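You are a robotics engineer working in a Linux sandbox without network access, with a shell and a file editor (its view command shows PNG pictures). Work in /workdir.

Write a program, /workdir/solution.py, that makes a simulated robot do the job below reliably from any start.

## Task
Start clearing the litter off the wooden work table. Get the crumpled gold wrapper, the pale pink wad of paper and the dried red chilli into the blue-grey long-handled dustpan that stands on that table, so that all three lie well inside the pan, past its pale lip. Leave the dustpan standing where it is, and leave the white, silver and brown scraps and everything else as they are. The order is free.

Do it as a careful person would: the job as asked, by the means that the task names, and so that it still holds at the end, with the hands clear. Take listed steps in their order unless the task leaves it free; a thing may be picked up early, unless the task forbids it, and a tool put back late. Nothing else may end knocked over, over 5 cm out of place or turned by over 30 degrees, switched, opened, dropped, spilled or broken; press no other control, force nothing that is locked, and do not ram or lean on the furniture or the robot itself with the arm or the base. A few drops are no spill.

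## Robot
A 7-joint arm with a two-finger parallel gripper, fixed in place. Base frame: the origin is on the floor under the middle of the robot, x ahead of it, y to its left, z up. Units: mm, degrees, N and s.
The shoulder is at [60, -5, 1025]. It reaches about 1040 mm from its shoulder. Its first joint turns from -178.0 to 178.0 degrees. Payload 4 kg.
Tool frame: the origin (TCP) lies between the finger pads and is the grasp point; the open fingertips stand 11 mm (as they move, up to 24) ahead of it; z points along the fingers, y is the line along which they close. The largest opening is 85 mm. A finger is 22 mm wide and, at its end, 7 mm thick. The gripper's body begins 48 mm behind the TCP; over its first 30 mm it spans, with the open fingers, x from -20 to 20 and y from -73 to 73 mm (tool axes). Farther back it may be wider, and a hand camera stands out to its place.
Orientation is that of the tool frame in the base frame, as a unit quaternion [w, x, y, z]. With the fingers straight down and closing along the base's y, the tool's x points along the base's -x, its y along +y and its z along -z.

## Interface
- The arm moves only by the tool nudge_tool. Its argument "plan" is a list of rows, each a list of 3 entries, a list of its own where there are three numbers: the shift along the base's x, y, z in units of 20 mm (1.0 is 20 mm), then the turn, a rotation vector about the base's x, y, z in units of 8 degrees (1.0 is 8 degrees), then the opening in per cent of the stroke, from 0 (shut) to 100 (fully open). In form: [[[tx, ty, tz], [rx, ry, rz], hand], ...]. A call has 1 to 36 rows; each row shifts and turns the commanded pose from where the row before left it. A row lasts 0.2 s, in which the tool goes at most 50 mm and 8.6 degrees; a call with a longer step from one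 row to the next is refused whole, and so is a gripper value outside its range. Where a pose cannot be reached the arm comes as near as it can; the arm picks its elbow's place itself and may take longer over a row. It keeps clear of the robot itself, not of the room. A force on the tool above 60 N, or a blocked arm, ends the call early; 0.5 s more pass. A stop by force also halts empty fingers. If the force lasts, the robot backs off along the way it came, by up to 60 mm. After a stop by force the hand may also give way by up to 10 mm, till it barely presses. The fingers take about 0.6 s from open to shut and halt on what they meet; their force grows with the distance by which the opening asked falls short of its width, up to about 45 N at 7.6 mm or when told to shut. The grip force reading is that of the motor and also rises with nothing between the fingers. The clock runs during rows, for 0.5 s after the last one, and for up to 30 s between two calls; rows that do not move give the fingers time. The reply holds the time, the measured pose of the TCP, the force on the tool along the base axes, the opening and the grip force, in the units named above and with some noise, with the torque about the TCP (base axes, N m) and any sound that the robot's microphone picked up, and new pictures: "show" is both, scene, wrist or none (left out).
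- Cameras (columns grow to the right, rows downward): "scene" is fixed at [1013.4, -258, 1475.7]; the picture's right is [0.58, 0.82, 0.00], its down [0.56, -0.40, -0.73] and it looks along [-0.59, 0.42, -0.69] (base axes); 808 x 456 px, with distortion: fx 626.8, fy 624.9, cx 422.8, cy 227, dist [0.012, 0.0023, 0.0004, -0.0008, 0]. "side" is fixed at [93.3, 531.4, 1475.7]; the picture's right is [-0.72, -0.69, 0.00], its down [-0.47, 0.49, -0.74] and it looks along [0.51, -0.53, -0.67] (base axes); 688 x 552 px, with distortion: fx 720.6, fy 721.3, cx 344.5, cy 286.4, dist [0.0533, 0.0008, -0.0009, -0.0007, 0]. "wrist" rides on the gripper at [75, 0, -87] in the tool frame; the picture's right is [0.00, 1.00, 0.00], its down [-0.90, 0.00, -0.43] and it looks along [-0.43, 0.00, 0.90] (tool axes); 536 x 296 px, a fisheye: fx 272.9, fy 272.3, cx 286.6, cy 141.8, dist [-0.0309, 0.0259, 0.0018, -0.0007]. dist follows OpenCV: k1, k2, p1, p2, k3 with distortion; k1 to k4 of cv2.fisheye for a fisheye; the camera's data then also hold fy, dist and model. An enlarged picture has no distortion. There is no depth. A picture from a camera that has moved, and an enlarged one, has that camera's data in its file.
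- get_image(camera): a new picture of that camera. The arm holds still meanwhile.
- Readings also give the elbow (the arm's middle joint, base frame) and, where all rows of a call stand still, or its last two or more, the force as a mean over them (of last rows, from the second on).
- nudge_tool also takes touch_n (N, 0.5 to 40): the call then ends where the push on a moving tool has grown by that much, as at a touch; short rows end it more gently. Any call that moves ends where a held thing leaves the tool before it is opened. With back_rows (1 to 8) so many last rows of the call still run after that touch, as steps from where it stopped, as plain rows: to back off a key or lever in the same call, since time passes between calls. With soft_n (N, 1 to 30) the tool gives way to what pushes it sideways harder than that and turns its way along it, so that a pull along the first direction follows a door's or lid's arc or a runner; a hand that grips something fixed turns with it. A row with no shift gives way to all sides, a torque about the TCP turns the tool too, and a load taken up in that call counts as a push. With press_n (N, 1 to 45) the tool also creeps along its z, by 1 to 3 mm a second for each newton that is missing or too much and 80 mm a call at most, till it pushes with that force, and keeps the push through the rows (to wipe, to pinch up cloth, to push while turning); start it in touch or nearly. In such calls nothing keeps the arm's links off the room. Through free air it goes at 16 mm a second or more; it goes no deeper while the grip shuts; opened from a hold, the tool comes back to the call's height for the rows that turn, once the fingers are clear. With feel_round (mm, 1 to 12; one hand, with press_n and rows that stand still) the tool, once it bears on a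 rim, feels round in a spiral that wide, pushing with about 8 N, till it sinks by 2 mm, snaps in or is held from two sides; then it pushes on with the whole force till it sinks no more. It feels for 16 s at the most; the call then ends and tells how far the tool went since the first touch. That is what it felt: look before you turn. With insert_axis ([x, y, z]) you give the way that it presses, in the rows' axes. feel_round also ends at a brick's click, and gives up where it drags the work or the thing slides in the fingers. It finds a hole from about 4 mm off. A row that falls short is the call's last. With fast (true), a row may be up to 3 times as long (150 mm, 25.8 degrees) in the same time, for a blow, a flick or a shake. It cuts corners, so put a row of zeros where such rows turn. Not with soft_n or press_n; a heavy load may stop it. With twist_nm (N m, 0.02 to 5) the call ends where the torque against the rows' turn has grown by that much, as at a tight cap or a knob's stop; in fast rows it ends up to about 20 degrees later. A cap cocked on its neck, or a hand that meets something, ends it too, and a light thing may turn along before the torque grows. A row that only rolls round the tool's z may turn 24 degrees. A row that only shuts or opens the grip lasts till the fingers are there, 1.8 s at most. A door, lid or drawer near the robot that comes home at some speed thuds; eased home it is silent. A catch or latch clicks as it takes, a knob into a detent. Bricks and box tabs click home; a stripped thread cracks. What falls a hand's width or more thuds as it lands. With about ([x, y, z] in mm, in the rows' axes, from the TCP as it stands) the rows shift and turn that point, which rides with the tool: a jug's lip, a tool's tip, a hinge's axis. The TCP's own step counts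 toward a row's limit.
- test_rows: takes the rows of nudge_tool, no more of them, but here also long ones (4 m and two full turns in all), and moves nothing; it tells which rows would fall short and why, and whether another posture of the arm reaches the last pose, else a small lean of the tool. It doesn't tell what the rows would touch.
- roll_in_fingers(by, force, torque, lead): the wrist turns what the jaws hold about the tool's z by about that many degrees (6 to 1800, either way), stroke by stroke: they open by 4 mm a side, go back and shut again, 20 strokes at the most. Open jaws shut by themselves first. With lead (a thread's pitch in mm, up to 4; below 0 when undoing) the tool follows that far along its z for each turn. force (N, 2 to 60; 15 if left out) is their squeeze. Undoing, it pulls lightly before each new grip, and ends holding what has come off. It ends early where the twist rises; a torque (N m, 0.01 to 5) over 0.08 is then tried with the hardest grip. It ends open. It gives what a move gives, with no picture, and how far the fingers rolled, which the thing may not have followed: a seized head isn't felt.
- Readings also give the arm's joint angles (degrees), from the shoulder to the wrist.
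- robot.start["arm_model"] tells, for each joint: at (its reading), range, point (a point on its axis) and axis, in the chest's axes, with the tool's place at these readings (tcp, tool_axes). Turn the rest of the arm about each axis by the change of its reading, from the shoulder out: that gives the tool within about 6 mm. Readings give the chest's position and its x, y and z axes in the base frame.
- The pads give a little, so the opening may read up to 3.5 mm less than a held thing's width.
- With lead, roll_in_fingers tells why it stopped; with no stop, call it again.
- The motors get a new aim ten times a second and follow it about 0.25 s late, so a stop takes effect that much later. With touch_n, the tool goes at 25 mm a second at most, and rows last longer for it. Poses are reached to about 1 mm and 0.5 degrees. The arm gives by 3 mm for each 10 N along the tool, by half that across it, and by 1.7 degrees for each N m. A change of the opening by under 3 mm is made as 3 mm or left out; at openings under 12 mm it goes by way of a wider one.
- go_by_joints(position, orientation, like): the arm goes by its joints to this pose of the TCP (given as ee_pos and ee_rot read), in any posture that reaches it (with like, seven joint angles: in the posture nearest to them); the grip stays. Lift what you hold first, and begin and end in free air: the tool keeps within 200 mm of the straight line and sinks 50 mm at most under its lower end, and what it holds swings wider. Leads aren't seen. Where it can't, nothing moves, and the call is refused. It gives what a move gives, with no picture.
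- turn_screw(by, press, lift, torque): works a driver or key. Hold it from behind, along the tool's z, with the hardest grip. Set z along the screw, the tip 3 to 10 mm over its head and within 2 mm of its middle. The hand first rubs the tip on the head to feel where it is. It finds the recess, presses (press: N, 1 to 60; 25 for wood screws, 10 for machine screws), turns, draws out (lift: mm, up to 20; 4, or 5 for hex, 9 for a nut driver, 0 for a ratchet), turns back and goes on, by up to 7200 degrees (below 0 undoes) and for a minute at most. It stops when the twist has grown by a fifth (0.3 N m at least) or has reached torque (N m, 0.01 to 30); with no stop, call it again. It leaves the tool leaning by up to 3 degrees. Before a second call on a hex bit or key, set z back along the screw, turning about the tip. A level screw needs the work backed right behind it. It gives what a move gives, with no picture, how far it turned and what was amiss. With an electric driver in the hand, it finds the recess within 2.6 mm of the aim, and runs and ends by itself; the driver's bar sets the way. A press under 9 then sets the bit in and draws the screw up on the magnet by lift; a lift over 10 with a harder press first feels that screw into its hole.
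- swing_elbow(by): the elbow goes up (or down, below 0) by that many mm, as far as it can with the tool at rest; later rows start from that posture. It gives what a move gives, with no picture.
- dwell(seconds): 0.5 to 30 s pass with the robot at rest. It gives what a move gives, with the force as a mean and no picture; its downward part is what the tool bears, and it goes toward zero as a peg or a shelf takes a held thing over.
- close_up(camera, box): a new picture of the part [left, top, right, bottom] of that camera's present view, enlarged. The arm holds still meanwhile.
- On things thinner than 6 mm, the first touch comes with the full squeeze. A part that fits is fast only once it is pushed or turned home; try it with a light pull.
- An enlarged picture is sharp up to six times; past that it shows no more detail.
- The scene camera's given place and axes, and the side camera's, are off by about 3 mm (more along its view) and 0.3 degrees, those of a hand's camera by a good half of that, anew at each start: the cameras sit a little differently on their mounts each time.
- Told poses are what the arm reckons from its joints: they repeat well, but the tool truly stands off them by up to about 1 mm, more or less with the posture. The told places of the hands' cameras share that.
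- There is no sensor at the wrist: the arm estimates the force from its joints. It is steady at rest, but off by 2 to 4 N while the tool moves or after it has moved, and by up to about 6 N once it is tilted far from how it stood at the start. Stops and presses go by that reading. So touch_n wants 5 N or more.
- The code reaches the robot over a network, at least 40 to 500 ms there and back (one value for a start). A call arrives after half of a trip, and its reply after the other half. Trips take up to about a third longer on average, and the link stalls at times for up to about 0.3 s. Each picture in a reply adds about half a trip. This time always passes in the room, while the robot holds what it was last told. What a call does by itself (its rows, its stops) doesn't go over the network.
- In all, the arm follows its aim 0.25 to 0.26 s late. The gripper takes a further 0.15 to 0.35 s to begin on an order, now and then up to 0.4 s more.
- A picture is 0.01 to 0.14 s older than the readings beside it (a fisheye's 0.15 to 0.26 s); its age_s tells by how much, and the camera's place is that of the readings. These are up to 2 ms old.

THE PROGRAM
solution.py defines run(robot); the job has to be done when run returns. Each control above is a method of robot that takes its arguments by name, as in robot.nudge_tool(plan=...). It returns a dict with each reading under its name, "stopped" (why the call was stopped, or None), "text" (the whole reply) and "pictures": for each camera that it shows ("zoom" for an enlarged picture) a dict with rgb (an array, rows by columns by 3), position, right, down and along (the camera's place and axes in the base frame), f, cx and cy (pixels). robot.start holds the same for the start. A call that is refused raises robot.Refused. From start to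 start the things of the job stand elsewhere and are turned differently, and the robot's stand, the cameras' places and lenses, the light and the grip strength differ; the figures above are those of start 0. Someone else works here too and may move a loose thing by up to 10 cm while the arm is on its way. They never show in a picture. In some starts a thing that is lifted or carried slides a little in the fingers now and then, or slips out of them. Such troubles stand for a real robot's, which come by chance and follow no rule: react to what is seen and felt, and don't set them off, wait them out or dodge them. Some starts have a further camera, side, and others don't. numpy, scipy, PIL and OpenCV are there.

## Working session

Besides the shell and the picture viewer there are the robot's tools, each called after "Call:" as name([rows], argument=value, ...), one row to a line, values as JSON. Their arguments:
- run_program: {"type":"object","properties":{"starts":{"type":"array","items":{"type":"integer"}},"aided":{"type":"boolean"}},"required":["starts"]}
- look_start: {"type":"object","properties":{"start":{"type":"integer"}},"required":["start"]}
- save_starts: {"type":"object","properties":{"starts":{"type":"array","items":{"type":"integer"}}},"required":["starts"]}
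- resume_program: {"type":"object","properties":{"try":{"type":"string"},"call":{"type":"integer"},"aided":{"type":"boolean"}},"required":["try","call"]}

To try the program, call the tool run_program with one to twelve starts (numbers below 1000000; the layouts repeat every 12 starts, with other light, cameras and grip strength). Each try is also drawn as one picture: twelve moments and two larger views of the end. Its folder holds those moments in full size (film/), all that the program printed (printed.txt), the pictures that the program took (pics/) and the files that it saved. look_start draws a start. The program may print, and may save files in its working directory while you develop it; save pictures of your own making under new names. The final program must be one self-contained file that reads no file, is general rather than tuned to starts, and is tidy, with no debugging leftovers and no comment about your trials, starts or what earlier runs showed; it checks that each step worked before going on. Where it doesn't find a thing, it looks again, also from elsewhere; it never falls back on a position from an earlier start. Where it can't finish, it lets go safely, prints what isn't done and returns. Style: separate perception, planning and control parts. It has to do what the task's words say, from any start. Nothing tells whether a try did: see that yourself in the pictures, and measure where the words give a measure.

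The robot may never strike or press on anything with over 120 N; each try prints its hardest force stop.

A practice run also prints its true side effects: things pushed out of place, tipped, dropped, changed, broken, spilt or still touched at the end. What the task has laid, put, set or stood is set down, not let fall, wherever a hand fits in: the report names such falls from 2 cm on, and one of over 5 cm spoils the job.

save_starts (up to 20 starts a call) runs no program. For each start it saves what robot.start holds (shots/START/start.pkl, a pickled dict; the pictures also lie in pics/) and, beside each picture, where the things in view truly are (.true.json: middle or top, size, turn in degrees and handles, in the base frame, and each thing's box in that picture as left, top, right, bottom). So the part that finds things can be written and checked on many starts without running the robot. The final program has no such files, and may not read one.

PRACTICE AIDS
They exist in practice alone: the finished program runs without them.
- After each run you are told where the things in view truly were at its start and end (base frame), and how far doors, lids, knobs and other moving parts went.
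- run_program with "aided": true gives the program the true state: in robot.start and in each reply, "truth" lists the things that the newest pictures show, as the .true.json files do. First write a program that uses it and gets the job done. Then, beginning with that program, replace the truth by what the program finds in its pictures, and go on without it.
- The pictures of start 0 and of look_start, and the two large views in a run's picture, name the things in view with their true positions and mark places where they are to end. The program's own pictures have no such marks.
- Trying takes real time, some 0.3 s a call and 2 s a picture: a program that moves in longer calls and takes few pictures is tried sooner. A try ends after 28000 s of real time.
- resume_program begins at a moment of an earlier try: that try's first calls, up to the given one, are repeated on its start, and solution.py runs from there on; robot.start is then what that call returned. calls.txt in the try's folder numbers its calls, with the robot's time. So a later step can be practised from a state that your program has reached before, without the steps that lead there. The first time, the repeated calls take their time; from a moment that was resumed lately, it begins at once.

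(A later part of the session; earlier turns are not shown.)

Call:
run_program(starts=[24,26,27,28,29,30,31,32,33,34,37,47])

```text
start 24: the program ran to its end; ended at 128 s after 62 calls; force stops 0; side effects: none; picture: runs/015_start24/film.png
truly, at the start (base frame, mm): paper wad middle [665.0, 6.0, 793.0], turned -177.0 degrees; blue dustpan top [636.0, 325.0, 783.0], turned -45.0 degrees; toffee wrapper middle [515.0, 108.0, 791.0], turned -127.0 degrees; dried chilli middle [448.0, 119.0, 786.0], turned -138.0 degrees; paper scrap middle [788.0, 53.0, 781.0], its own corners [[814.0, 44.0, 780.0], [802.0, 66.0, 783.0], [768.0, 80.0, 786.0], [776.0, 26.0, 780.0]], 100% lying open
truly, at the end (base frame, mm): paper wad middle [666.0, 298.0, 796.0], turned 107.0 degrees; blue dustpan top [636.0, 325.0, 783.0], turned -45.0 degrees; toffee wrapper middle [578.0, 326.0, 794.0], turned -126.0 degrees; dried chilli middle [620.0, 299.0, 789.0], turned -93.0 degrees; blue dustpan middle [669.0, 358.0, 1223.0], turned -45.0 degrees; seed husk middle [799.0, 191.0, 783.0], turned 73.0 degrees; foil shred middle [495.0, 453.0, 783.0], turned -68.0 degrees; bristles middle [729.0, 507.0, 810.0], turned to -0.9 degrees (shut -50.0, open 50.0); paper scrap middle [788.0, 53.0, 781.0], its own corners [[814.0, 44.0, 780.0], [802.0, 66.0, 783.0], [768.0, 80.0, 786.0], [776.0, 26.0, 780.0]], 100% lying open; bristles middle [729.0, 508.0, 790.0], turned to 0.0 degrees (shut -50.0, open 50.0); grey bin lid button middle [538.0, 616.0, 1079.0], slid to -0.0 (shut 0.0, open 4.0); paper wad middle [933.0, 269.0, 797.0], turned 135.0 degrees; bristles middle [769.0, 548.0, 810.0], turned to -0.9 degrees (shut -50.0, open 50.0); bristles middle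 [769.0, 548.0, 790.0], turned to 0.0 degrees (shut -50.0, open 50.0); paper wad middle [368.0, 495.0, 796.0], turned 10.0 degrees; grey bin middle [598.0, 664.0, 930.0], turned -45.0 degrees
truly, parts that move: grey bin lid button slides from 0 (shut) to 4 (open) mm: -0 at the start, -0 to -0 on the way, -0 at the end; bristles turns from -50 (shut) to 50 (open) degrees: -0.9 at the start, -0.9 to -0.9 on the way, -0.9 at the end; bristles turns from -50 (shut) to 50 (open) degrees: 0 at the start, 0 to 0 on the way, 0 at the end; bristles turns from -50 (shut) to 50 (open) degrees: -0.9 at the start, -0.9 to -0.9 on the way, -0.9 at the end; bristles turns from -50 (shut) to 50 (open) degrees: 0 at the start, 0 to 0 on the way, 0 at the end; bristles turns from -50 (shut) to 50 (open) degrees: -0.9 at the start, -0.9 to -0.9 on the way, -0.9 at the end; bristles turns from -50 (shut) to 50 (open) degrees: -0.9 at the start, -0.9 to -0.9 on the way, -0.9 at the end
All three pieces lie well inside the dustpan.

start 26: the program ran to its end; ended at 129 s after 61 calls; force stops 0; side effects: none; picture: runs/015_start26/film.png
truly, at the start (base frame, mm): paper wad middle [604.0, -95.0, 793.0], turned -94.0 degrees; blue dustpan top [672.0, 361.0, 783.0], turned -45.0 degrees; toffee wrapper middle [553.0, 229.0, 791.0], turned -85.0 degrees; dried chilli middle [447.0, 146.0, 786.0], turned 23.0 degrees; blue dustpan middle [705.0, 394.0, 1223.0], turned -45.0 degrees; foil shred middle [530.0, 488.0, 783.0], turned -68.0 degrees; paper wad middle [403.0, 530.0, 796.0], turned 10.0 degrees; left work table drawer middle [540.0, 246.0, 662.0], slid to 0.0 (shut 0.0, open 330.0); grey bin lid button middle [573.0, 651.0, 1079.0], slid to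 -0.0 (shut 0.0, open 4.0); seed husk middle [834.0, 226.0, 783.0], turned 73.0 degrees; bristles middle [764.0, 543.0, 810.0], turned to -0.9 degrees (shut -50.0, open 50.0)
truly, at the end (base frame, mm): paper wad middle [639.0, 389.0, 796.0], turned -100.0 degrees; blue dustpan top [672.0, 361.0, 783.0], turned -45.0 degrees; toffee wrapper middle [661.0, 307.0, 794.0], turned -49.0 degrees; dried chilli middle [663.0, 349.0, 789.0], turned -17.0 degrees; blue dustpan middle [705.0, 394.0, 1223.0], turned -45.0 degrees; foil shred middle [530.0, 488.0, 783.0], turned -68.0 degrees; grey bin lid button middle [573.0, 651.0, 1079.0], slid to -0.0 (shut 0.0, open 4.0); bristles middle [764.0, 543.0, 810.0], turned to -0.9 degrees (shut -50.0, open 50.0); bristles middle [764.0, 543.0, 790.0], turned to 0.0 degrees (shut -50.0, open 50.0); seed husk middle [834.0, 226.0, 783.0], turned 73.0 degrees; paper wad middle [403.0, 530.0, 796.0], turned 10.0 degrees; grey bin middle [633.0, 700.0, 930.0], turned -45.0 degrees; bristles middle [805.0, 583.0, 810.0], turned to -0.9 degrees (shut -50.0, open 50.0); grey bin lid middle [640.0, 718.0, 1086.0], turned to 0.8 degrees (shut 0.0, open 92.0); left work table drawer middle [540.0, 246.0, 662.0], slid to 0.0 (shut 0.0, open 330.0); bristles middle [804.0, 583.0, 790.0], turned to 0.0 degrees (shut -50.0, open 50.0)
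truly, parts that move: left work table drawer slides from 0 (shut) to 330 (open) mm: 0 at the start, 0 to 0 on the way, 0 at the end; grey bin lid button slides from 0 (shut) to 4 (open) mm: -0 at the start, -0 to -0 on the way, -0 at the end; bristles turns from -50 (shut) to 50 (open) degrees: -0.9 at the start, -0.9 to -0.9 on the way, -0.9 at the end; grey bin lid turns from 0 (shut) to 92 (open) degrees: 0.8 at the start, 0.8 to 0.8 on the way, 0.8 at the end; bristles turns from -50 (shut) to 50 (open) degrees: -0.9 at the start, -0.9 to -0.9 on the way, -0.9 at the end; bristles turns from -50 (shut) to 50 (open) degrees: 0 at the start, 0 to 0 on the way, 0 at the end; bristles turns from -50 (shut) to 50 (open) degrees: -0.9 at the start, -0.9 to -0.9 on the way, -0.9 at the end; bristles turns from -50 (shut) to 50 (open) degrees: 0 at the start, 0 to 0 on the way, 0 at the end
All three pieces lie well inside the dustpan.

start 27: the program ran to its end; ended at 128 s after 63 calls; force stops 0; side effects: none; picture: runs/015_start27/film.png
truly, at the start (base frame, mm): paper wad middle [514.0, -474.0, 793.0], turned 136.0 degrees; blue dustpan top [680.0, -270.0, 783.0], turned -90.0 degrees; toffee wrapper middle [333.0, 62.0, 791.0], turned -9.0 degrees; dried chilli middle [389.0, -498.0, 786.0], turned 74.0 degrees
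truly, at the end (base frame, mm): paper wad middle [677.0, -202.0, 796.0], turned 96.0 degrees; blue dustpan top [680.0, -270.0, 783.0], turned -90.0 degrees; toffee wrapper middle [701.0, -288.0, 794.0], turned -55.0 degrees; dried chilli middle [631.0, -251.0, 789.0], turned 93.0 degrees; blue dustpan middle [727.0, -270.0, 1223.0], turned -90.0 degrees; foil shred middle [670.0, -80.0, 783.0], turned -113.0 degrees; seed husk middle [700.0, -480.0, 783.0], turned 28.0 degrees; bristles middle [874.0, -206.0, 810.0], turned to -0.9 degrees (shut -50.0, open 50.0); grey bin lid button middle [816.0, 5.0, 1079.0], slid to -0.0 (shut 0.0, open 4.0); paper scrap middle [595.0, -570.0, 781.0], its own corners [[607.0, -594.0, 780.0], [613.0, -570.0, 783.0], [600.0, -536.0, 786.0], [567.0, -581.0, 780.0]], 100% lying open; paper wad middle [610.0, 40.0, 796.0], turned -35.0 degrees; bristles middle [931.0, -206.0, 810.0], turned to -0.9 degrees (shut -50.0, open 50.0); bristles middle [931.0, -206.0, 790.0], turned to 0.0 degrees (shut -50.0, open 50.0); grey bin middle [893.0, -3.0, 930.0], turned -90.0 degrees; paper wad middle [850.0, -520.0, 797.0], turned 90.0 degrees; grey bin lid middle [910.0, 5.0, 1086.0], turned to 0.8 degrees (shut 0.0, open 92.0)
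truly, parts that move: grey bin lid button slides from 0 (shut) to 4 (open) mm: -0 at the start, -0 to -0 on the way, -0 at the end; bristles turns from -50 (shut) to 50 (open) degrees: -0.9 at the start, -0.9 to -0.9 on the way, -0.9 at the end; bristles turns from -50 (shut) to 50 (open) degrees: -0.9 at the start, -0.9 to -0.9 on the way, -0.9 at the end; bristles turns from -50 (shut) to 50 (open) degrees: 0 at the start, 0 to 0 on the way, 0 at the end; bristles turns from -50 (shut) to 50 (open) degrees: -0.9 at the start, -0.9 to -0.9 on the way, -0.9 at the end; bristles turns from -50 (shut) to 50 (open) degrees: 0 at the start, 0 to 0 on the way, 0 at the end; grey bin lid turns from 0 (shut) to 92 (open) degrees: 0.8 at the start, 0.8 to 0.8 on the way, 0.8 at the end
All three pieces lie well inside the dustpan.

start 28: the program ran to its end; ended at 131 s after 61 calls; force stops 0; side effects: none; picture: runs/015_start28/film.png
truly, at the start (base frame, mm): paper wad middle [694.0, -44.0, 793.0], turned 141.0 degrees; blue dustpan top [636.0, 325.0, 783.0], turned -45.0 degrees; toffee wrapper middle [232.0, 423.0, 791.0], turned 174.0 degrees; dried chilli middle [330.0, 200.0, 786.0], turned -175.0 degrees; paper wad middle [368.0, 495.0, 796.0], turned 10.0 degrees; foil shred middle [495.0, 453.0, 783.0], turned -68.0 degrees; blue dustpan middle [669.0, 358.0, 1223.0], turned -45.0 degrees; grey bin lid button middle [538.0, 616.0, 1079.0], slid to -0.0 (shut 0.0, open 4.0); left work table drawer middle [505.0, 211.0, 662.0], slid to 0.0 (shut 0.0, open 330.0)
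truly, at the end (base frame, mm): paper wad middle [599.0, 384.0, 796.0], turned 109.0 degrees; blue dustpan top [636.0, 325.0, 783.0], turned -45.0 degrees; toffee wrapper middle [631.0, 266.0, 794.0], turned 161.0 degrees; dried chilli middle [600.0, 331.0, 789.0], turned 161.0 degrees; blue dustpan middle [669.0, 358.0, 1223.0], turned -45.0 degrees; seed husk middle [799.0, 191.0, 783.0], turned 73.0 degrees; foil shred middle [495.0, 453.0, 783.0], turned -68.0 degrees; bristles middle [729.0, 507.0, 810.0], turned to -0.9 degrees (shut -50.0, open 50.0); paper scrap middle [788.0, 53.0, 781.0], its own corners [[814.0, 44.0, 780.0], [802.0, 66.0, 783.0], [768.0, 80.0, 786.0], [776.0, 26.0, 780.0]], 100% lying open; bristles middle [729.0, 508.0, 790.0], turned to 0.0 degrees (shut -50.0, open 50.0); grey bin lid button middle [538.0, 616.0, 1079.0], slid to -0.0 (shut 0.0, open 4.0); left work table drawer middle [505.0, 211.0, 662.0], slid to 0.0 (shut 0.0, open 330.0); paper wad middle [933.0, 269.0, 797.0], turned 135.0 degrees; bristles middle [769.0, 548.0, 810.0], turned to -0.9 degrees (shut -50.0, open 50.0); bristles middle [769.0, 548.0, 790.0], turned to 0.0 degrees (shut -50.0, open 50.0); paper wad middle [368.0, 495.0, 796.0], turned 10.0 degrees
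truly, parts that move: grey bin lid button slides from 0 (shut) to 4 (open) mm: -0 at the start, -0 to -0 on the way, -0 at the end; left work table drawer slides from 0 (shut) to 330 (open) mm: 0 at the start, 0 to 0 on the way, 0 at the end; bristles turns from -50 (shut) to 50 (open) degrees: -0.9 at the start, -0.9 to -0.9 on the way, -0.9 at the end; bristles turns from -50 (shut) to 50 (open) degrees: 0 at the start, 0 to 0 on the way, 0 at the end; bristles turns from -50 (shut) to 50 (open) degrees: -0.9 at the start, -0.9 to -0.9 on the way, -0.9 at the end; bristles turns from -50 (shut) to 50 (open) degrees: 0 at the start, 0 to 0 on the way, 0 at the end; bristles turns from -50 (shut) to 50 (open) degrees: -0.9 at the start, -0.9 to -0.9 on the way, -0.9 at the end; bristles turns from -50 (shut) to 50 (open) degrees: 0 at the start, 0 to 0 on the way, 0 at the end
All three pieces lie well inside the dustpan.

start 29: the program ran to its end; ended at 125 s after 62 calls; force stops 0; side effects: none; picture: runs/015_start29/film.png
truly, at the start (base frame, mm): paper wad middle [541.0, 101.0, 793.0], turned -15.0 degrees; blue dustpan top [601.0, 361.0, 783.0], turned -45.0 degrees; toffee wrapper middle [338.0, 123.0, 791.0], turned 104.0 degrees; dried chilli middle [669.0, 137.0, 786.0], turned -5.0 degrees; blue dustpan middle [634.0, 394.0, 1223.0], turned -45.0 degrees; foil shred middle [460.0, 488.0, 783.0], turned -68.0 degrees; paper wad middle [332.0, 530.0, 796.0], turned 10.0 degrees; grey bin lid button middle [503.0, 651.0, 1079.0], slid to -0.0 (shut 0.0, open 4.0)
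truly, at the end (base frame, mm): paper wad middle [572.0, 406.0, 796.0], turned -49.0 degrees; blue dustpan top [601.0, 361.0, 783.0], turned -45.0 degrees; toffee wrapper middle [592.0, 299.0, 794.0], turned 148.0 degrees; dried chilli middle [606.0, 345.0, 789.0], turned -15.0 degrees; blue dustpan middle [634.0, 394.0, 1223.0], turned -45.0 degrees; grey bin lid button middle [503.0, 651.0, 1079.0], slid to -0.0 (shut 0.0, open 4.0); grey bin lid middle [569.0, 718.0, 1086.0], turned to 0.8 degrees (shut 0.0, open 92.0)
truly, parts that move: grey bin lid button slides from 0 (shut) to 4 (open) mm: -0 at the start, -0 to -0 on the way, -0 at the end; bristles turns from -50 (shut) to 50 (open) degrees: -0.9 at the start, -0.9 to -0.9 on the way, -0.9 at the end; bristles turns from -50 (shut) to 50 (open) degrees: 0 at the start, 0 to 0 on the way, 0 at the end; bristles turns from -50 (shut) to 50 (open) degrees: -0.9 at the start, -0.9 to -0.9 on the way, -0.9 at the end; bristles turns from -50 (shut) to 50 (open) degrees: 0 at the start, 0 to 0 on the way, 0 at the end; bristles turns from -50 (shut) to 50 (open) degrees: -0.9 at the start, -0.9 to -0.9 on the way, -0.9 at the end; bristles turns from -50 (shut) to 50 (open) degrees: -0.9 at the start, -0.9 to -0.9 on the way, -0.9 at the end; grey bin lid turns from 0 (shut) to 92 (open) degrees: 0.8 at the start, 0.8 to 0.8 on the way, 0.8 at the end
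All three pieces lie well inside the dustpan.

start 30: the program ran to its end; ended at 160 s after 76 calls; force stops 0; side effects: none; picture: runs/015_start30/film.png
truly, at the start (base frame, mm): paper wad middle [665.0, -139.0, 793.0], turned -106.0 degrees; blue dustpan top [636.0, 325.0, 783.0], turned -45.0 degrees; toffee wrapper middle [234.0, 230.0, 791.0], turned -168.0 degrees; dried chilli middle [326.0, 120.0, 786.0], turned -24.0 degrees; paper wad middle [368.0, 495.0, 796.0], turned 10.0 degrees; foil shred middle [495.0, 453.0, 783.0], turned -68.0 degrees; blue dustpan middle [669.0, 358.0, 1223.0], turned -45.0 degrees; grey bin lid button middle [538.0, 616.0, 1079.0], slid to -0.0 (shut 0.0, open 4.0); left work table drawer middle [505.0, 211.0, 662.0], slid to 0.0 (shut 0.0, open 330.0)
truly, at the end (base frame, mm): paper wad middle [592.0, 364.0, 796.0], turned 97.0 degrees; blue dustpan top [636.0, 325.0, 783.0], turned -45.0 degrees; toffee wrapper middle [639.0, 263.0, 794.0], turned 158.0 degrees; dried chilli middle [645.0, 311.0, 789.0], turned -19.0 degrees; blue dustpan middle [669.0, 358.0, 1223.0], turned -45.0 degrees; seed husk middle [799.0, 191.0, 783.0], turned 73.0 degrees; bristles middle [729.0, 507.0, 810.0], turned to -0.9 degrees (shut -50.0, open 50.0); paper scrap middle [788.0, 53.0, 781.0], its own corners [[814.0, 44.0, 780.0], [802.0, 66.0, 783.0], [768.0, 80.0, 786.0], [776.0, 26.0, 780.0]], 100% lying open; bristles middle [729.0, 508.0, 790.0], turned to 0.0 degrees (shut -50.0, open 50.0); grey bin lid button middle [538.0, 616.0, 1079.0], slid to -0.0 (shut 0.0, open 4.0); left work table drawer middle [505.0, 211.0, 662.0], slid to 0.0 (shut 0.0, open 330.0); paper wad middle [933.0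, 269.0, 797.0], turned 135.0 degrees; bristles middle [769.0, 548.0, 810.0], turned to -0.9 degrees (shut -50.0, open 50.0); bristles middle [769.0, 548.0, 790.0], turned to 0.0 degrees (shut -50.0, open 50.0); paper wad middle [368.0, 495.0, 796.0], turned 10.0 degrees; grey bin middle [598.0, 664.0, 930.0], turned -45.0 degrees
truly, parts that move: grey bin lid button slides from 0 (shut) to 4 (open) mm: -0 at the start, -0 to -0 on the way, -0 at the end; left work table drawer slides from 0 (shut) to 330 (open) mm: 0 at the start, 0 to 0 on the way, 0 at the end; bristles turns from -50 (shut) to 50 (open) degrees: -0.9 at the start, -0.9 to -0.9 on the way, -0.9 at the end; bristles turns from -50 (shut) to 50 (open) degrees: 0 at the start, 0 to 0 on the way, 0 at the end; bristles turns from -50 (shut) to 50 (open) degrees: -0.9 at the start, -0.9 to -0.9 on the way, -0.9 at the end; bristles turns from -50 (shut) to 50 (open) degrees: 0 at the start, 0 to 0 on the way, 0 at the end; bristles turns from -50 (shut) to 50 (open) degrees: -0.9 at the start, -0.9 to -0.9 on the way, -0.9 at the end; bristles turns from -50 (shut) to 50 (open) degrees: 0 at the start, 0 to 0 on the way, 0 at the end
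pink wad: the arm didn't get there: stopped in row 22: the held thing left the tool; the commanded pose is now the measured one
All three pieces lie well inside the dustpan.

start 31: the program ran to its end; ended at 210 s after 103 calls; force stops 0; side effects: none; picture: runs/015_start31/film.png
truly, at the start (base frame, mm): paper wad middle [800.0, -18.0, 793.0], turned 53.0 degrees; blue dustpan top [743.0, 312.0, 783.0], turned 139.0 degrees; toffee wrapper middle [358.0, 195.0, 791.0], turned 148.0 degrees; dried chilli middle [431.0, 102.0, 786.0], turned 54.0 degrees; blue dustpan middle [712.0, 277.0, 1223.0], turned 139.0 degrees; paper scrap middle [859.0, 53.0, 781.0], its own corners [[884.0, 44.0, 780.0], [872.0, 66.0, 783.0], [839.0, 80.0, 786.0], [847.0, 26.0, 780.0]], 100% lying open
truly, at the end (base frame, mm): paper wad middle [773.0, 339.0, 796.0], turned 3.0 degrees; blue dustpan top [743.0, 312.0, 783.0], turned 139.0 degrees; toffee wrapper middle [668.0, 357.0, 794.0], turned 132.0 degrees; dried chilli middle [732.0, 358.0, 789.0], turned 96.0 degrees; blue dustpan middle [712.0, 277.0, 1223.0], turned 139.0 degrees; grey bin lid button middle [609.0, 616.0, 1079.0], slid to -0.0 (shut 0.0, open 4.0); grey bin lid middle [676.0, 683.0, 1086.0], turned to 0.8 degrees (shut 0.0, open 92.0); grey bin middle [669.0, 664.0, 930.0], turned -45.0 degrees; foil shred middle [566.0, 453.0, 783.0], turned -68.0 degrees; paper wad middle [438.0, 495.0, 796.0], turned 10.0 degrees; bristles middle [799.0, 507.0, 810.0], turned to -0.9 degrees (shut -50.0, open 50.0); bristles middle [799.0, 508.0, 790.0], turned to 0.0 degrees (shut -50.0, open 50.0)
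truly, parts that move: left work table drawer slides from 0 (shut) to 330 (open) mm: 0 at the start, 0 to 0 on the way, 0 at the end; grey bin lid button slides from 0 (shut) to 4 (open) mm: -0 at the start, -0 to -0 on the way, -0 at the end; grey bin lid turns from 0 (shut) to 92 (open) degrees: 0.8 at the start, 0.8 to 0.8 on the way, 0.8 at the end; bristles turns from -50 (shut) to 50 (open) degrees: -0.9 at the start, -0.9 to -0.9 on the way, -0.9 at the end; bristles turns from -50 (shut) to 50 (open) degrees: 0 at the start, 0 to 0 on the way, 0 at the end; bristles turns from -50 (shut) to 50 (open) degrees: -0.9 at the start, -0.9 to -0.9 on the way, -0.9 at the end; bristles turns from -50 (shut) to 50 (open) degrees: 0 at the start, 0 to 0 on the way, 0 at the end; bristles turns from -50 (shut) to 50 (open) degrees: -0.9 at the start, -0.9 to -0.9 on the way, -0.9 at the end
gold wrapper: the arm didn't get there: stopped in row 23: the held thing left the tool; the commanded pose is now the measured one
All three pieces lie well inside the dustpan.

start 32: the program ran to its end; ended at 406 s after 273 calls; force stops 0; side effects: scrap on the floor; scrap was dropped, not set down; picture: runs/015_start32/film.png
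truly, at the start (base frame, mm): paper wad middle [613.0, -71.0, 793.0], turned 179.0 degrees; blue dustpan top [601.0, 361.0, 783.0], turned -45.0 degrees; toffee wrapper middle [216.0, 402.0, 791.0], turned -140.0 degrees; dried chilli middle [461.0, 192.0, 786.0], turned -81.0 degrees; blue dustpan middle [634.0, 394.0, 1223.0], turned -45.0 degrees; paper scrap middle [753.0, 88.0, 781.0], its own corners [[778.0, 79.0, 780.0], [766.0, 101.0, 783.0], [733.0, 116.0, 786.0], [741.0, 61.0, 780.0]], 100% lying open; seed husk middle [764.0, 226.0, 783.0], turned 73.0 degrees; foil shred middle [460.0, 488.0, 783.0], turned -68.0 degrees
truly, at the end (base frame, mm): blue dustpan top [601.0, 361.0, 783.0], turned -45.0 degrees; toffee wrapper middle [546.0, 374.0, 794.0], turned -130.0 degrees; dried chilli middle [612.0, 325.0, 789.0], turned -75.0 degrees; blue dustpan middle [634.0, 394.0, 1223.0], turned -45.0 degrees; grey bin lid button middle [503.0, 651.0, 1079.0], slid to -0.0 (shut 0.0, open 4.0); grey bin lid middle [569.0, 718.0, 1086.0], turned to 0.8 degrees (shut 0.0, open 92.0); grey bin middle [563.0, 700.0, 930.0], turned -45.0 degrees; foil shred middle [460.0, 488.0, 783.0], turned -68.0 degrees; bristles middle [693.0, 543.0, 810.0], turned to -0.9 degrees (shut -50.0, open 50.0); bristles middle [693.0, 543.0, 790.0], turned to 0.0 degrees (shut -50.0, open 50.0); bristles middle [734.0, 583.0, 810.0], turned to -0.9 degrees (shut -50.0, open 50.0); paper wad middle [332.0, 530.0, 796.0], turned 10.0 degrees; bristles middle [734.0, 583.0, 790.0], turned to 0.0 degrees (shut -50.0, open 50.0)
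truly, parts that move: grey bin lid button slides from 0 (shut) to 4 (open) mm: -0 at the start, -0 to -0 on the way, -0 at the end; bristles turns from -50 (shut) to 50 (open) degrees: -0.9 at the start, -0.9 to -0.9 on the way, -0.9 at the end; bristles turns from -50 (shut) to 50 (open) degrees: 0 at the start, 0 to 0 on the way, 0 at the end; bristles turns from -50 (shut) to 50 (open) degrees: -0.9 at the start, -0.9 to -0.9 on the way, -0.9 at the end; bristles turns from -50 (shut) to 50 (open) degrees: 0 at the start, 0 to 0 on the way, 0 at the end; bristles turns from -50 (shut) to 50 (open) degrees: -0.9 at the start, -0.9 to -0.9 on the way, -0.9 at the end; bristles turns from -50 (shut) to 50 (open) degrees: 0 at the start, 0 to 0 on the way, 0 at the end; grey bin lid turns from 0 (shut) to 92 (open) degrees: 0.8 at the start, 0.8 to 0.8 on the way, 0.8 at the end
pink wad: the fingers shut on nothing
pink wad: there is no room for the hand
pink wad: there is no room for the hand
pink wad: there is no room for the hand
pink wad: there is no room for the hand
pink wad: there is no room for the hand
pink wad: there is no room for the hand
Not seen well inside the dustpan: pink wad

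start 33: the program ran to its end; ended at 201 s after 99 calls; force stops 0; side effects: none; picture: runs/015_start33/film.png
truly, at the start (base frame, mm): paper wad middle [713.0, -178.0, 793.0], turned 134.0 degrees; blue dustpan top [601.0, 361.0, 783.0], turned -45.0 degrees; toffee wrapper middle [103.0, 357.0, 791.0], turned 78.0 degrees; dried chilli middle [642.0, 144.0, 786.0], turned 24.0 degrees; paper scrap middle [753.0, 88.0, 781.0], its own corners [[778.0, 79.0, 780.0], [766.0, 101.0, 783.0], [733.0, 116.0, 786.0], [741.0, 61.0, 780.0]], 100% lying open
truly, at the end (base frame, mm): paper wad middle [582.0, 390.0, 796.0], turned 155.0 degrees; blue dustpan top [606.0, 352.0, 783.0], turned -42.0 degrees; toffee wrapper middle [617.0, 332.0, 794.0], turned 95.0 degrees; dried chilli middle [580.0, 315.0, 788.0], turned -43.0 degrees; blue dustpan middle [637.0, 387.0, 1223.0], turned -42.0 degrees; foil shred middle [460.0, 488.0, 783.0], turned -68.0 degrees; grey bin lid button middle [503.0, 651.0, 1079.0], slid to -0.0 (shut 0.0, open 4.0); bristles middle [693.0, 543.0, 810.0], turned to -0.9 degrees (shut -50.0, open 50.0); bristles middle [693.0, 543.0, 790.0], turned to 0.0 degrees (shut -50.0, open 50.0); paper wad middle [332.0, 530.0, 796.0], turned 10.0 degrees; grey bin middle [563.0, 700.0, 930.0], turned -45.0 degrees; bristles middle [734.0, 583.0, 810.0], turned to -0.9 degrees (shut -50.0, open 50.0); grey bin lid middle [569.0, 718.0, 1086.0], turned to 0.8 degrees (shut 0.0, open 92.0); bristles middle [734.0, 583.0, 790.0], turned to 0.0 degrees (shut -50.0, open 50.0); paper scrap middle [753.0, 88.0, 781.0], its own corners [[778.0, 79.0, 780.0], [766.0, 101.0, 783.0], [733.0, 116.0, 786.0], [741.0, 61.0, 780.0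]], 100% lying open; paper wad middle [898.0, 304.0, 797.0], turned 135.0 degrees
truly, parts that move: grey bin lid button slides from 0 (shut) to 4 (open) mm: -0 at the start, -0 to -0 on the way, -0 at the end; bristles turns from -50 (shut) to 50 (open) degrees: -0.9 at the start, -0.9 to -0.9 on the way, -0.9 at the end; bristles turns from -50 (shut) to 50 (open) degrees: 0 at the start, 0 to 0 on the way, 0 at the end; bristles turns from -50 (shut) to 50 (open) degrees: -0.9 at the start, -0.9 to -0.9 on the way, -0.9 at the end; bristles turns from -50 (shut) to 50 (open) degrees: 0 at the start, 0 to 0 on the way, 0 at the end; bristles turns from -50 (shut) to 50 (open) degrees: -0.9 at the start, -0.9 to -0.9 on the way, -0.9 at the end; bristles turns from -50 (shut) to 50 (open) degrees: 0 at the start, 0 to 0 on the way, 0 at the end; bristles turns from -50 (shut) to 50 (open) degrees: -0.9 at the start, -0.9 to -0.9 on the way, -0.9 at the end
All three pieces lie well inside the dustpan.

start 34: the program ran to its end; ended at 393 s after 259 calls; force stops 0; side effects: toffee wrapper was let fall 3 cm into its place; picture: runs/015_start34/film.png
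truly, at the start (base frame, mm): paper wad middle [675.0, -170.0, 793.0], turned 151.0 degrees; blue dustpan top [636.0, 325.0, 783.0], turned -45.0 degrees; toffee wrapper middle [243.0, 423.0, 791.0], turned -43.0 degrees; dried chilli middle [420.0, 41.0, 786.0], turned 95.0 degrees
truly, at the end (base frame, mm): paper wad middle [675.0, -170.0, 793.0], turned 151.0 degrees; blue dustpan top [636.0, 325.0, 783.0], turned -45.0 degrees; toffee wrapper middle [533.0, 270.0, 806.0], turned 75.0 degrees; dried chilli middle [592.0, 304.0, 789.0], turned 131.0 degrees; blue dustpan middle [669.0, 358.0, 1223.0], turned -45.0 degrees; grey bin lid button middle [538.0, 616.0, 1079.0], slid to -0.0 (shut 0.0, open 4.0)
truly, parts that move: grey bin lid button slides from 0 (shut) to 4 (open) mm: -0 at the start, -0 to -0 on the way, -0 at the end; left work table drawer slides from 0 (shut) to 330 (open) mm: 0 at the start, 0 to 0 on the way, 0 at the end; bristles turns from -50 (shut) to 50 (open) degrees: -0.9 at the start, -0.9 to -0.9 on the way, -0.9 at the end; bristles turns from -50 (shut) to 50 (open) degrees: 0 at the start, 0 to 0 on the way, 0 at the end; bristles turns from -50 (shut) to 50 (open) degrees: -0.9 at the start, -0.9 to -0.9 on the way, -0.9 at the end; bristles turns from -50 (shut) to 50 (open) degrees: 0 at the start, 0 to 0 on the way, 0 at the end; bristles turns from -50 (shut) to 50 (open) degrees: -0.9 at the start, -0.9 to -0.9 on the way, -0.9 at the end; bristles turns from -50 (shut) to 50 (open) degrees: 0 at the start, 0 to 0 on the way, 0 at the end
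gold wrapper: the arm didn't get there: stopped in row 17: the held thing left the tool; the commanded pose is now the measured one
pink wad: it isn't where it was seen
gold wrapper: it isn't where it was seen
pink wad: it isn't where it was seen
gold wrapper: the looks at it don't agree
pink wad: it isn't where it was seen
gold wrapper: it isn't where it was seen
pink wad: it is nowhere to be seen
gold wrapper: it isn't where it was seen
gold wrapper: it is nowhere to be seen
Not seen well inside the dustpan: gold wrapper, pink wad

start 37: the program ran to its end; ended at 135 s after 61 calls; force stops 0; side effects: none; picture: runs/015_start37/film.png
truly, at the start (base frame, mm): paper wad middle [622.0, 112.0, 793.0], turned 113.0 degrees; blue dustpan top [636.0, 396.0, 783.0], turned -45.0 degrees; toffee wrapper middle [361.0, 181.0, 791.0], turned -87.0 degrees; dried chilli middle [426.0, 314.0, 786.0], turned 48.0 degrees
truly, at the end (base frame, mm): paper wad middle [603.0, 422.0, 796.0], turned 119.0 degrees; blue dustpan top [636.0, 396.0, 783.0], turned -45.0 degrees; toffee wrapper middle [650.0, 331.0, 794.0], turned -18.0 degrees; dried chilli middle [650.0, 378.0, 789.0], turned 1.0 degrees; blue dustpan middle [669.0, 429.0, 1223.0], turned -45.0 degrees; grey bin lid button middle [538.0, 687.0, 1079.0], slid to -0.0 (shut 0.0, open 4.0); foil shred middle [495.0, 523.0, 783.0], turned -68.0 degrees; grey bin lid middle [605.0, 753.0, 1086.0], turned to 0.8 degrees (shut 0.0, open 92.0)
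truly, parts that move: grey bin lid button slides from 0 (shut) to 4 (open) mm: -0 at the start, -0 to -0 on the way, -0 at the end; bristles turns from -50 (shut) to 50 (open) degrees: -0.9 at the start, -0.9 to -0.9 on the way, -0.9 at the end; bristles turns from -50 (shut) to 50 (open) degrees: 0 at the start, 0 to 0 on the way, 0 at the end; bristles turns from -50 (shut) to 50 (open) degrees: -0.9 at the start, -0.9 to -0.9 on the way, -0.9 at the end; bristles turns from -50 (shut) to 50 (open) degrees: 0 at the start, 0 to 0 on the way, 0 at the end; bristles turns from -50 (shut) to 50 (open) degrees: -0.9 at the start, -0.9 to -0.9 on the way, -0.9 at the end; bristles turns from -50 (shut) to 50 (open) degrees: 0 at the start, 0 to 0 on the way, 0 at the end; grey bin lid turns from 0 (shut) to 92 (open) degrees: 0.8 at the start, 0.8 to 0.8 on the way, 0.8 at the end
All three pieces lie well inside the dustpan.

start 47: the program ran to its end; ended at 139 s after 68 calls; force stops 0; side effects: none; picture: runs/015_start47/film.png
truly, at the start (base frame, mm): paper wad middle [819.0, 109.0, 793.0], turned 126.0 degrees; blue dustpan top [636.0, 325.0, 783.0], turned -45.0 degrees; toffee wrapper middle [319.0, 291.0, 791.0], turned 19.0 degrees; dried chilli middle [316.0, 159.0, 786.0], turned 92.0 degrees
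truly, at the end (base frame, mm): paper wad middle [666.0, 293.0, 796.0], turned 114.0 degrees; blue dustpan top [636.0, 325.0, 783.0], turned -45.0 degrees; toffee wrapper middle [612.0, 356.0, 794.0], turned -34.0 degrees; dried chilli middle [583.0, 310.0, 789.0], turned 132.0 degrees; blue dustpan middle [669.0, 358.0, 1223.0], turned -45.0 degrees; seed husk middle [799.0, 191.0, 783.0], turned 73.0 degrees; foil shred middle [495.0, 453.0, 783.0], turned -68.0 degrees; bristles middle [729.0, 507.0, 810.0], turned to -0.9 degrees (shut -50.0, open 50.0); bristles middle [729.0, 508.0, 790.0], turned to 0.0 degrees (shut -50.0, open 50.0); paper scrap middle [788.0, 53.0, 781.0], its own corners [[814.0, 44.0, 780.0], [802.0, 66.0, 783.0], [768.0, 80.0, 786.0], [776.0, 26.0, 780.0]], 100% lying open; grey bin lid button middle [538.0, 616.0, 1079.0], slid to -0.0 (shut 0.0, open 4.0); paper wad middle [933.0, 269.0, 797.0], turned 135.0 degrees; bristles middle [769.0, 548.0, 810.0], turned to -0.9 degrees (shut -50.0, open 50.0); bristles middle [769.0, 548.0, 790.0], turned to 0.0 degrees (shut -50.0, open 50.0); paper wad middle [368.0, 495.0, 796.0], turned 10.0 degrees; grey bin middle [598.0, 664.0, 930.0], turned -45.0 degrees
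truly, parts that move: grey bin lid button slides from 0 (shut) to 4 (open) mm: -0 at the start, -0 to -0 on the way, -0 at the end; bristles turns from -50 (shut) to 50 (open) degrees: -0.9 at the start, -0.9 to -0.9 on the way, -0.9 at the end; bristles turns from -50 (shut) to 50 (open) degrees: 0 at the start, 0 to 0 on the way, 0 at the end; bristles turns from -50 (shut) to 50 (open) degrees: -0.9 at the start, -0.9 to -0.9 on the way, -0.9 at the end; bristles turns from -50 (shut) to 50 (open) degrees: 0 at the start, 0 to 0 on the way, 0 at the end; bristles turns from -50 (shut) to 50 (open) degrees: -0.9 at the start, -0.9 to -0.9 on the way, -0.9 at the end; bristles turns from -50 (shut) to 50 (open) degrees: 0 at the start, 0 to 0 on the way, 0 at the end; bristles turns from -50 (shut) to 50 (open) degrees: -0.9 at the start, -0.9 to -0.9 on the way, -0.9 at the end
All three pieces lie well inside the dustpan.
```

```bash
cd /workdir; python3 dev/sum.py 015 | cut -c1-420; for s in 32; do echo == $s; grep -v "track" runs/015_start$s/dbg.txt | sed -n '14,28p' | cut -c1-130; done; echo == 33;  grep -v "track" runs/015_start33/dbg.txt | sed -n '9,60p' | cut -c1-110
```

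```text
015_start24 P0.95/8 chil14 >14 wrap59 >59 wad20 >20 P0.77/1 i29 i32 i52 minq0.88
015_start26 P0.73/-8 i-113 chil14 >14 wrap60 >59 wad20 >20 P0.73/1 i22 i24 i37 minq0.97
015_start27 P0.79/2 chil14 >14 wrap59 >59 wad17 >17 P0.75/1 i34 i55 i18 minq0.96
015_start28 P0.93/4 chil14 >14 wrap59 >59 wad21 >21 P0.77/-0 i33 i28 i13 minq0.96
015_start29 P0.91/6 chil14 >14 wrap59 >59 wad23 >22 P0.92/1 i36 i25 i39 minq0.78
015_start30 P0.93/6 chil14 >14 wrap59 >59 wad14 !!pink wad  row 22: the held thing left the tool [618. 253. 850. -77.  -4.  - wad21 >21 P0.76/0 i45 i32 i24 minq0.98
015_start31 P0.82/-5 chil14 >14 wrap60 !!gold wrapper  row 23: the held thing left the tool [576. 390. 917.   9. -25 wad22 >21 wrap38 >37 P0.8/0 i26 i-4 i34 P0.81/0 i26 i-4 i35 minq0.77
015_start32 P0.78/3 i-149 chil14 >14 wrap58 >58 wad0 !!pink wad  shut on nothing [611. -77. 805. -30.   4.  -2.] !!pink wad there is no room for the hand [ 446.  495. 1150.   67.   -9.  -15. !!pink wad there is no room for the hand [ 503.  436. 1150.   90.   -9.  -16. !!pink wad there is no room for the hand [ 506.  431. 1151.   89.   -9.  -16. !!pink wad there is no room for the hand [ 560.  258. 1150.   12.  -18.  
015_start33 P0.94/4 chil14 PANMOVED PANMOVED >14(dz15) wrap59 PANMOVED >58 wad22 >22 P0.78/0 i-22 i57 i46 felt3 chil12 >12(dz-6) P0.89/0 i26 i61 i42 minq0.96
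015_start34 P0.94/6 chil14 >14 wrap60 !!gold wrapper  row 17: the held thing left the tool [513. 307. 847.  26.  -3 !!pink wad it isn't where it was seen [ 677. -158.  878.    5.   -0.    0.] !!gold wrapper it isn't where it was seen [531. 272. 876.  78.  -1.  -5.] !!pink wad it isn't where it was seen [ 676. -156.  879.    6.   -0.   -0.] SHIFT32 SHIFT31 !!gold wrapper the looks at it don't agree [538. 277. 876.  84
015_start37 P0.95/6 chil14 >14 wrap59 >58 wad22 >22 P0.94/1 i22 i24 i44 minq0.75
015_start47 P0.53/-3 chil14 >14 wrap59 >59 wad22 >22(dz-6) P0.78/-0 i32 i48 i47 minq0.97
== 32
look gold wrapper [215.1 405.2 792. ] 53 0.99 shift 10.5 op 85 cost 6.5 131
travel 0 [217. 408. 798. 147.   0.   0.] maxz 873.0
look gold wrapper [211.6 408.6 792. ] 49 0.99 shift 4.9 op 85 cost 6.4 24
travel 0 [214. 411. 798. 143.   0.   0.] maxz 874.0
felt 780.0808363307355 True [213.9 410.7 790.8 143.   -0.2  -0.2]
grip 57.5 [213.8 410.8 799.7 143.   -0.1  -0.2]
travel 0 [539. 378. 803. 153.   0.   0.] maxz 843.0
drop [-60. -36.] [ 0.3  0.5 -0.1  0.2  0.2 -0.1] 57.5 [ 23.   58.9 -34.2  65.7  32.1  64.4  96. ]
travel 0 [609. -74. 804. -17.   0.   0.] maxz 879.0
look pink wad [610.  -74.4 793.1] 167 0.98 shift 1.3 op 55 cost 3.3 61
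travel 0 [609. -76. 804. -23.   0.   0.] maxz 879.0
look pink wad [610.3 -74.9 793.1] 170 0.98 shift 0.6 op 64 cost 3.8 48
travel 0 [611. -76. 805. -30.   4.  -3.] maxz 879.0
felt 780.4147393947725 True [610.7 -76.2 799.7 -30.6   3.9  -2.4]
grip 0.0 [610.6 -76.8 804.7 -30.2   4.2  -2.4]
== 33
grip 13.9 [631.2 138.1 806.4  28.    6.6  -2.3]
travel 0 [568. 322. 810. -42.   5.   0.] maxz 859.0
travel 0 [602. 295. 811. -45.   5.   0.] maxz 851.0
travel 0 [641. 256. 811. -50.   5.   0.] maxz 892.0
drop [  0. -48.] [ 0.6 -1.8 15.2  0.1  0.2  0.1] 13.9 [ 27.2  59.8  12.9  49.7 -13.3  76.5 -65.9]
travel 0 [108. 357. 799.  10.   0.   0.] maxz 1116.0
look gold wrapper [112.2 358.5 792.4] 88 0.99 shift 4.7 op 85 cost 6.3 7
travel 0 [112. 354. 799.   2.   0.   0.] maxz 874.0
look gold wrapper [112.  357.4 792.4] 91 0.99 shift 1.1 op 85 cost 6.3 6
travel 0 [112. 354. 799.   5.   0.   0.] maxz 874.0
felt 780.1540185782917 True [112.  353.6 790.7   4.8  -0.2  -0. ]
grip 59.2 [112.3 354.1 799.5   4.8  -0.2   0.3]
travel 0 [625. 332. 805.  18.  -5.  -5.] maxz 853.0
drop [36.  0.] [-0.4 -0.2  0.7 -0.   0.1  0.4] 57.6 [ 23.1  56.2 -14.5  63.7  12.9  54.8 -19. ]
travel 0 [ 706. -167.  804.  -19.    0.    0.] maxz 879.0
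look pink wad [ 711.7 -176.6  793.2] 132 0.97 shift 10.4 op 61 cost 3.3 42
travel 0 [ 712. -177.  804.  -48.    0.    0.] maxz 879.0
look pink wad [ 711.2 -178.4  793.2] 129 0.96 shift 1.9 op 60 cost 3.3 6
travel 0 [ 711. -178.  804.  -51.    0.    0.] maxz 879.0
felt 780.41712004121 True [ 711.2 -178.3  798.9  -51.1    0.1    0.2]
grip 22.3 [ 711.6 -177.6  805.3  -51.1   -0.     0.3]
travel 0 [580. 389. 809. -27.  -5.  -5.] maxz 870.0
drop [-36.  12.] [ 0.1 -0.2 -0.4 -0.3  0.4  0.1] 22.1 [ 34.   54.2  -4.5  65.5   3.1  53.7 -64.9]
travel 0 [ 588.  285. 1020.  -17.    0.    0.] maxz 1020.0
pan [606.5 350.9 780.4 317.1] 0.78
inpan dried red chilli [ 85. -60.] 1.0 -22
inpan gold wrapper [27. -2.] 0.99 57
inpan pink wad [-44.  10.] 0.97 46
travel 0 [618. 261. 810.  86.  -1.  15.] maxz 1021.0
look dried red chilli [627.  248.3 789.4] 82 0.98 shift 11.8 op 43 cost 7.1 24
travel 0 [622. 258. 813.  82. -11.  22.] maxz 881.0
look dried red chilli [627.6 247.5 789.4] 82 0.97 shift 1.0 op 43 cost 12.4 24
travel 0 [622. 255. 813.  82. -12.  17.] maxz 883.0
felt 783.0033074281438 True [622.6 255.2 812.3  81.5 -11.6  17.2]
grip 12.0 [622.5 255.4 812.7  81.5 -11.8  17.2]
travel 0 [565. 324. 827. 138.  -5.   0.] maxz 867.0
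drop [-12. -48.] [-0.4  0.5 -5.9  0.4 -0.8  0.3] 11.5 [ 17.3  53.4 -34.3  74.8  36.9  58.1  79.5]
travel 0 [ 536.  339. 1020.  110.    0.    0.] maxz 1020.0
pan [606.8 350.4 780.  318.5] 0.89
inpan dried red chilli [-13. -44.] 0.97 26
inpan gold wrapper [21. -3.] 0.98 61
inpan pink wad [-48.  13.] 0.97 42
```

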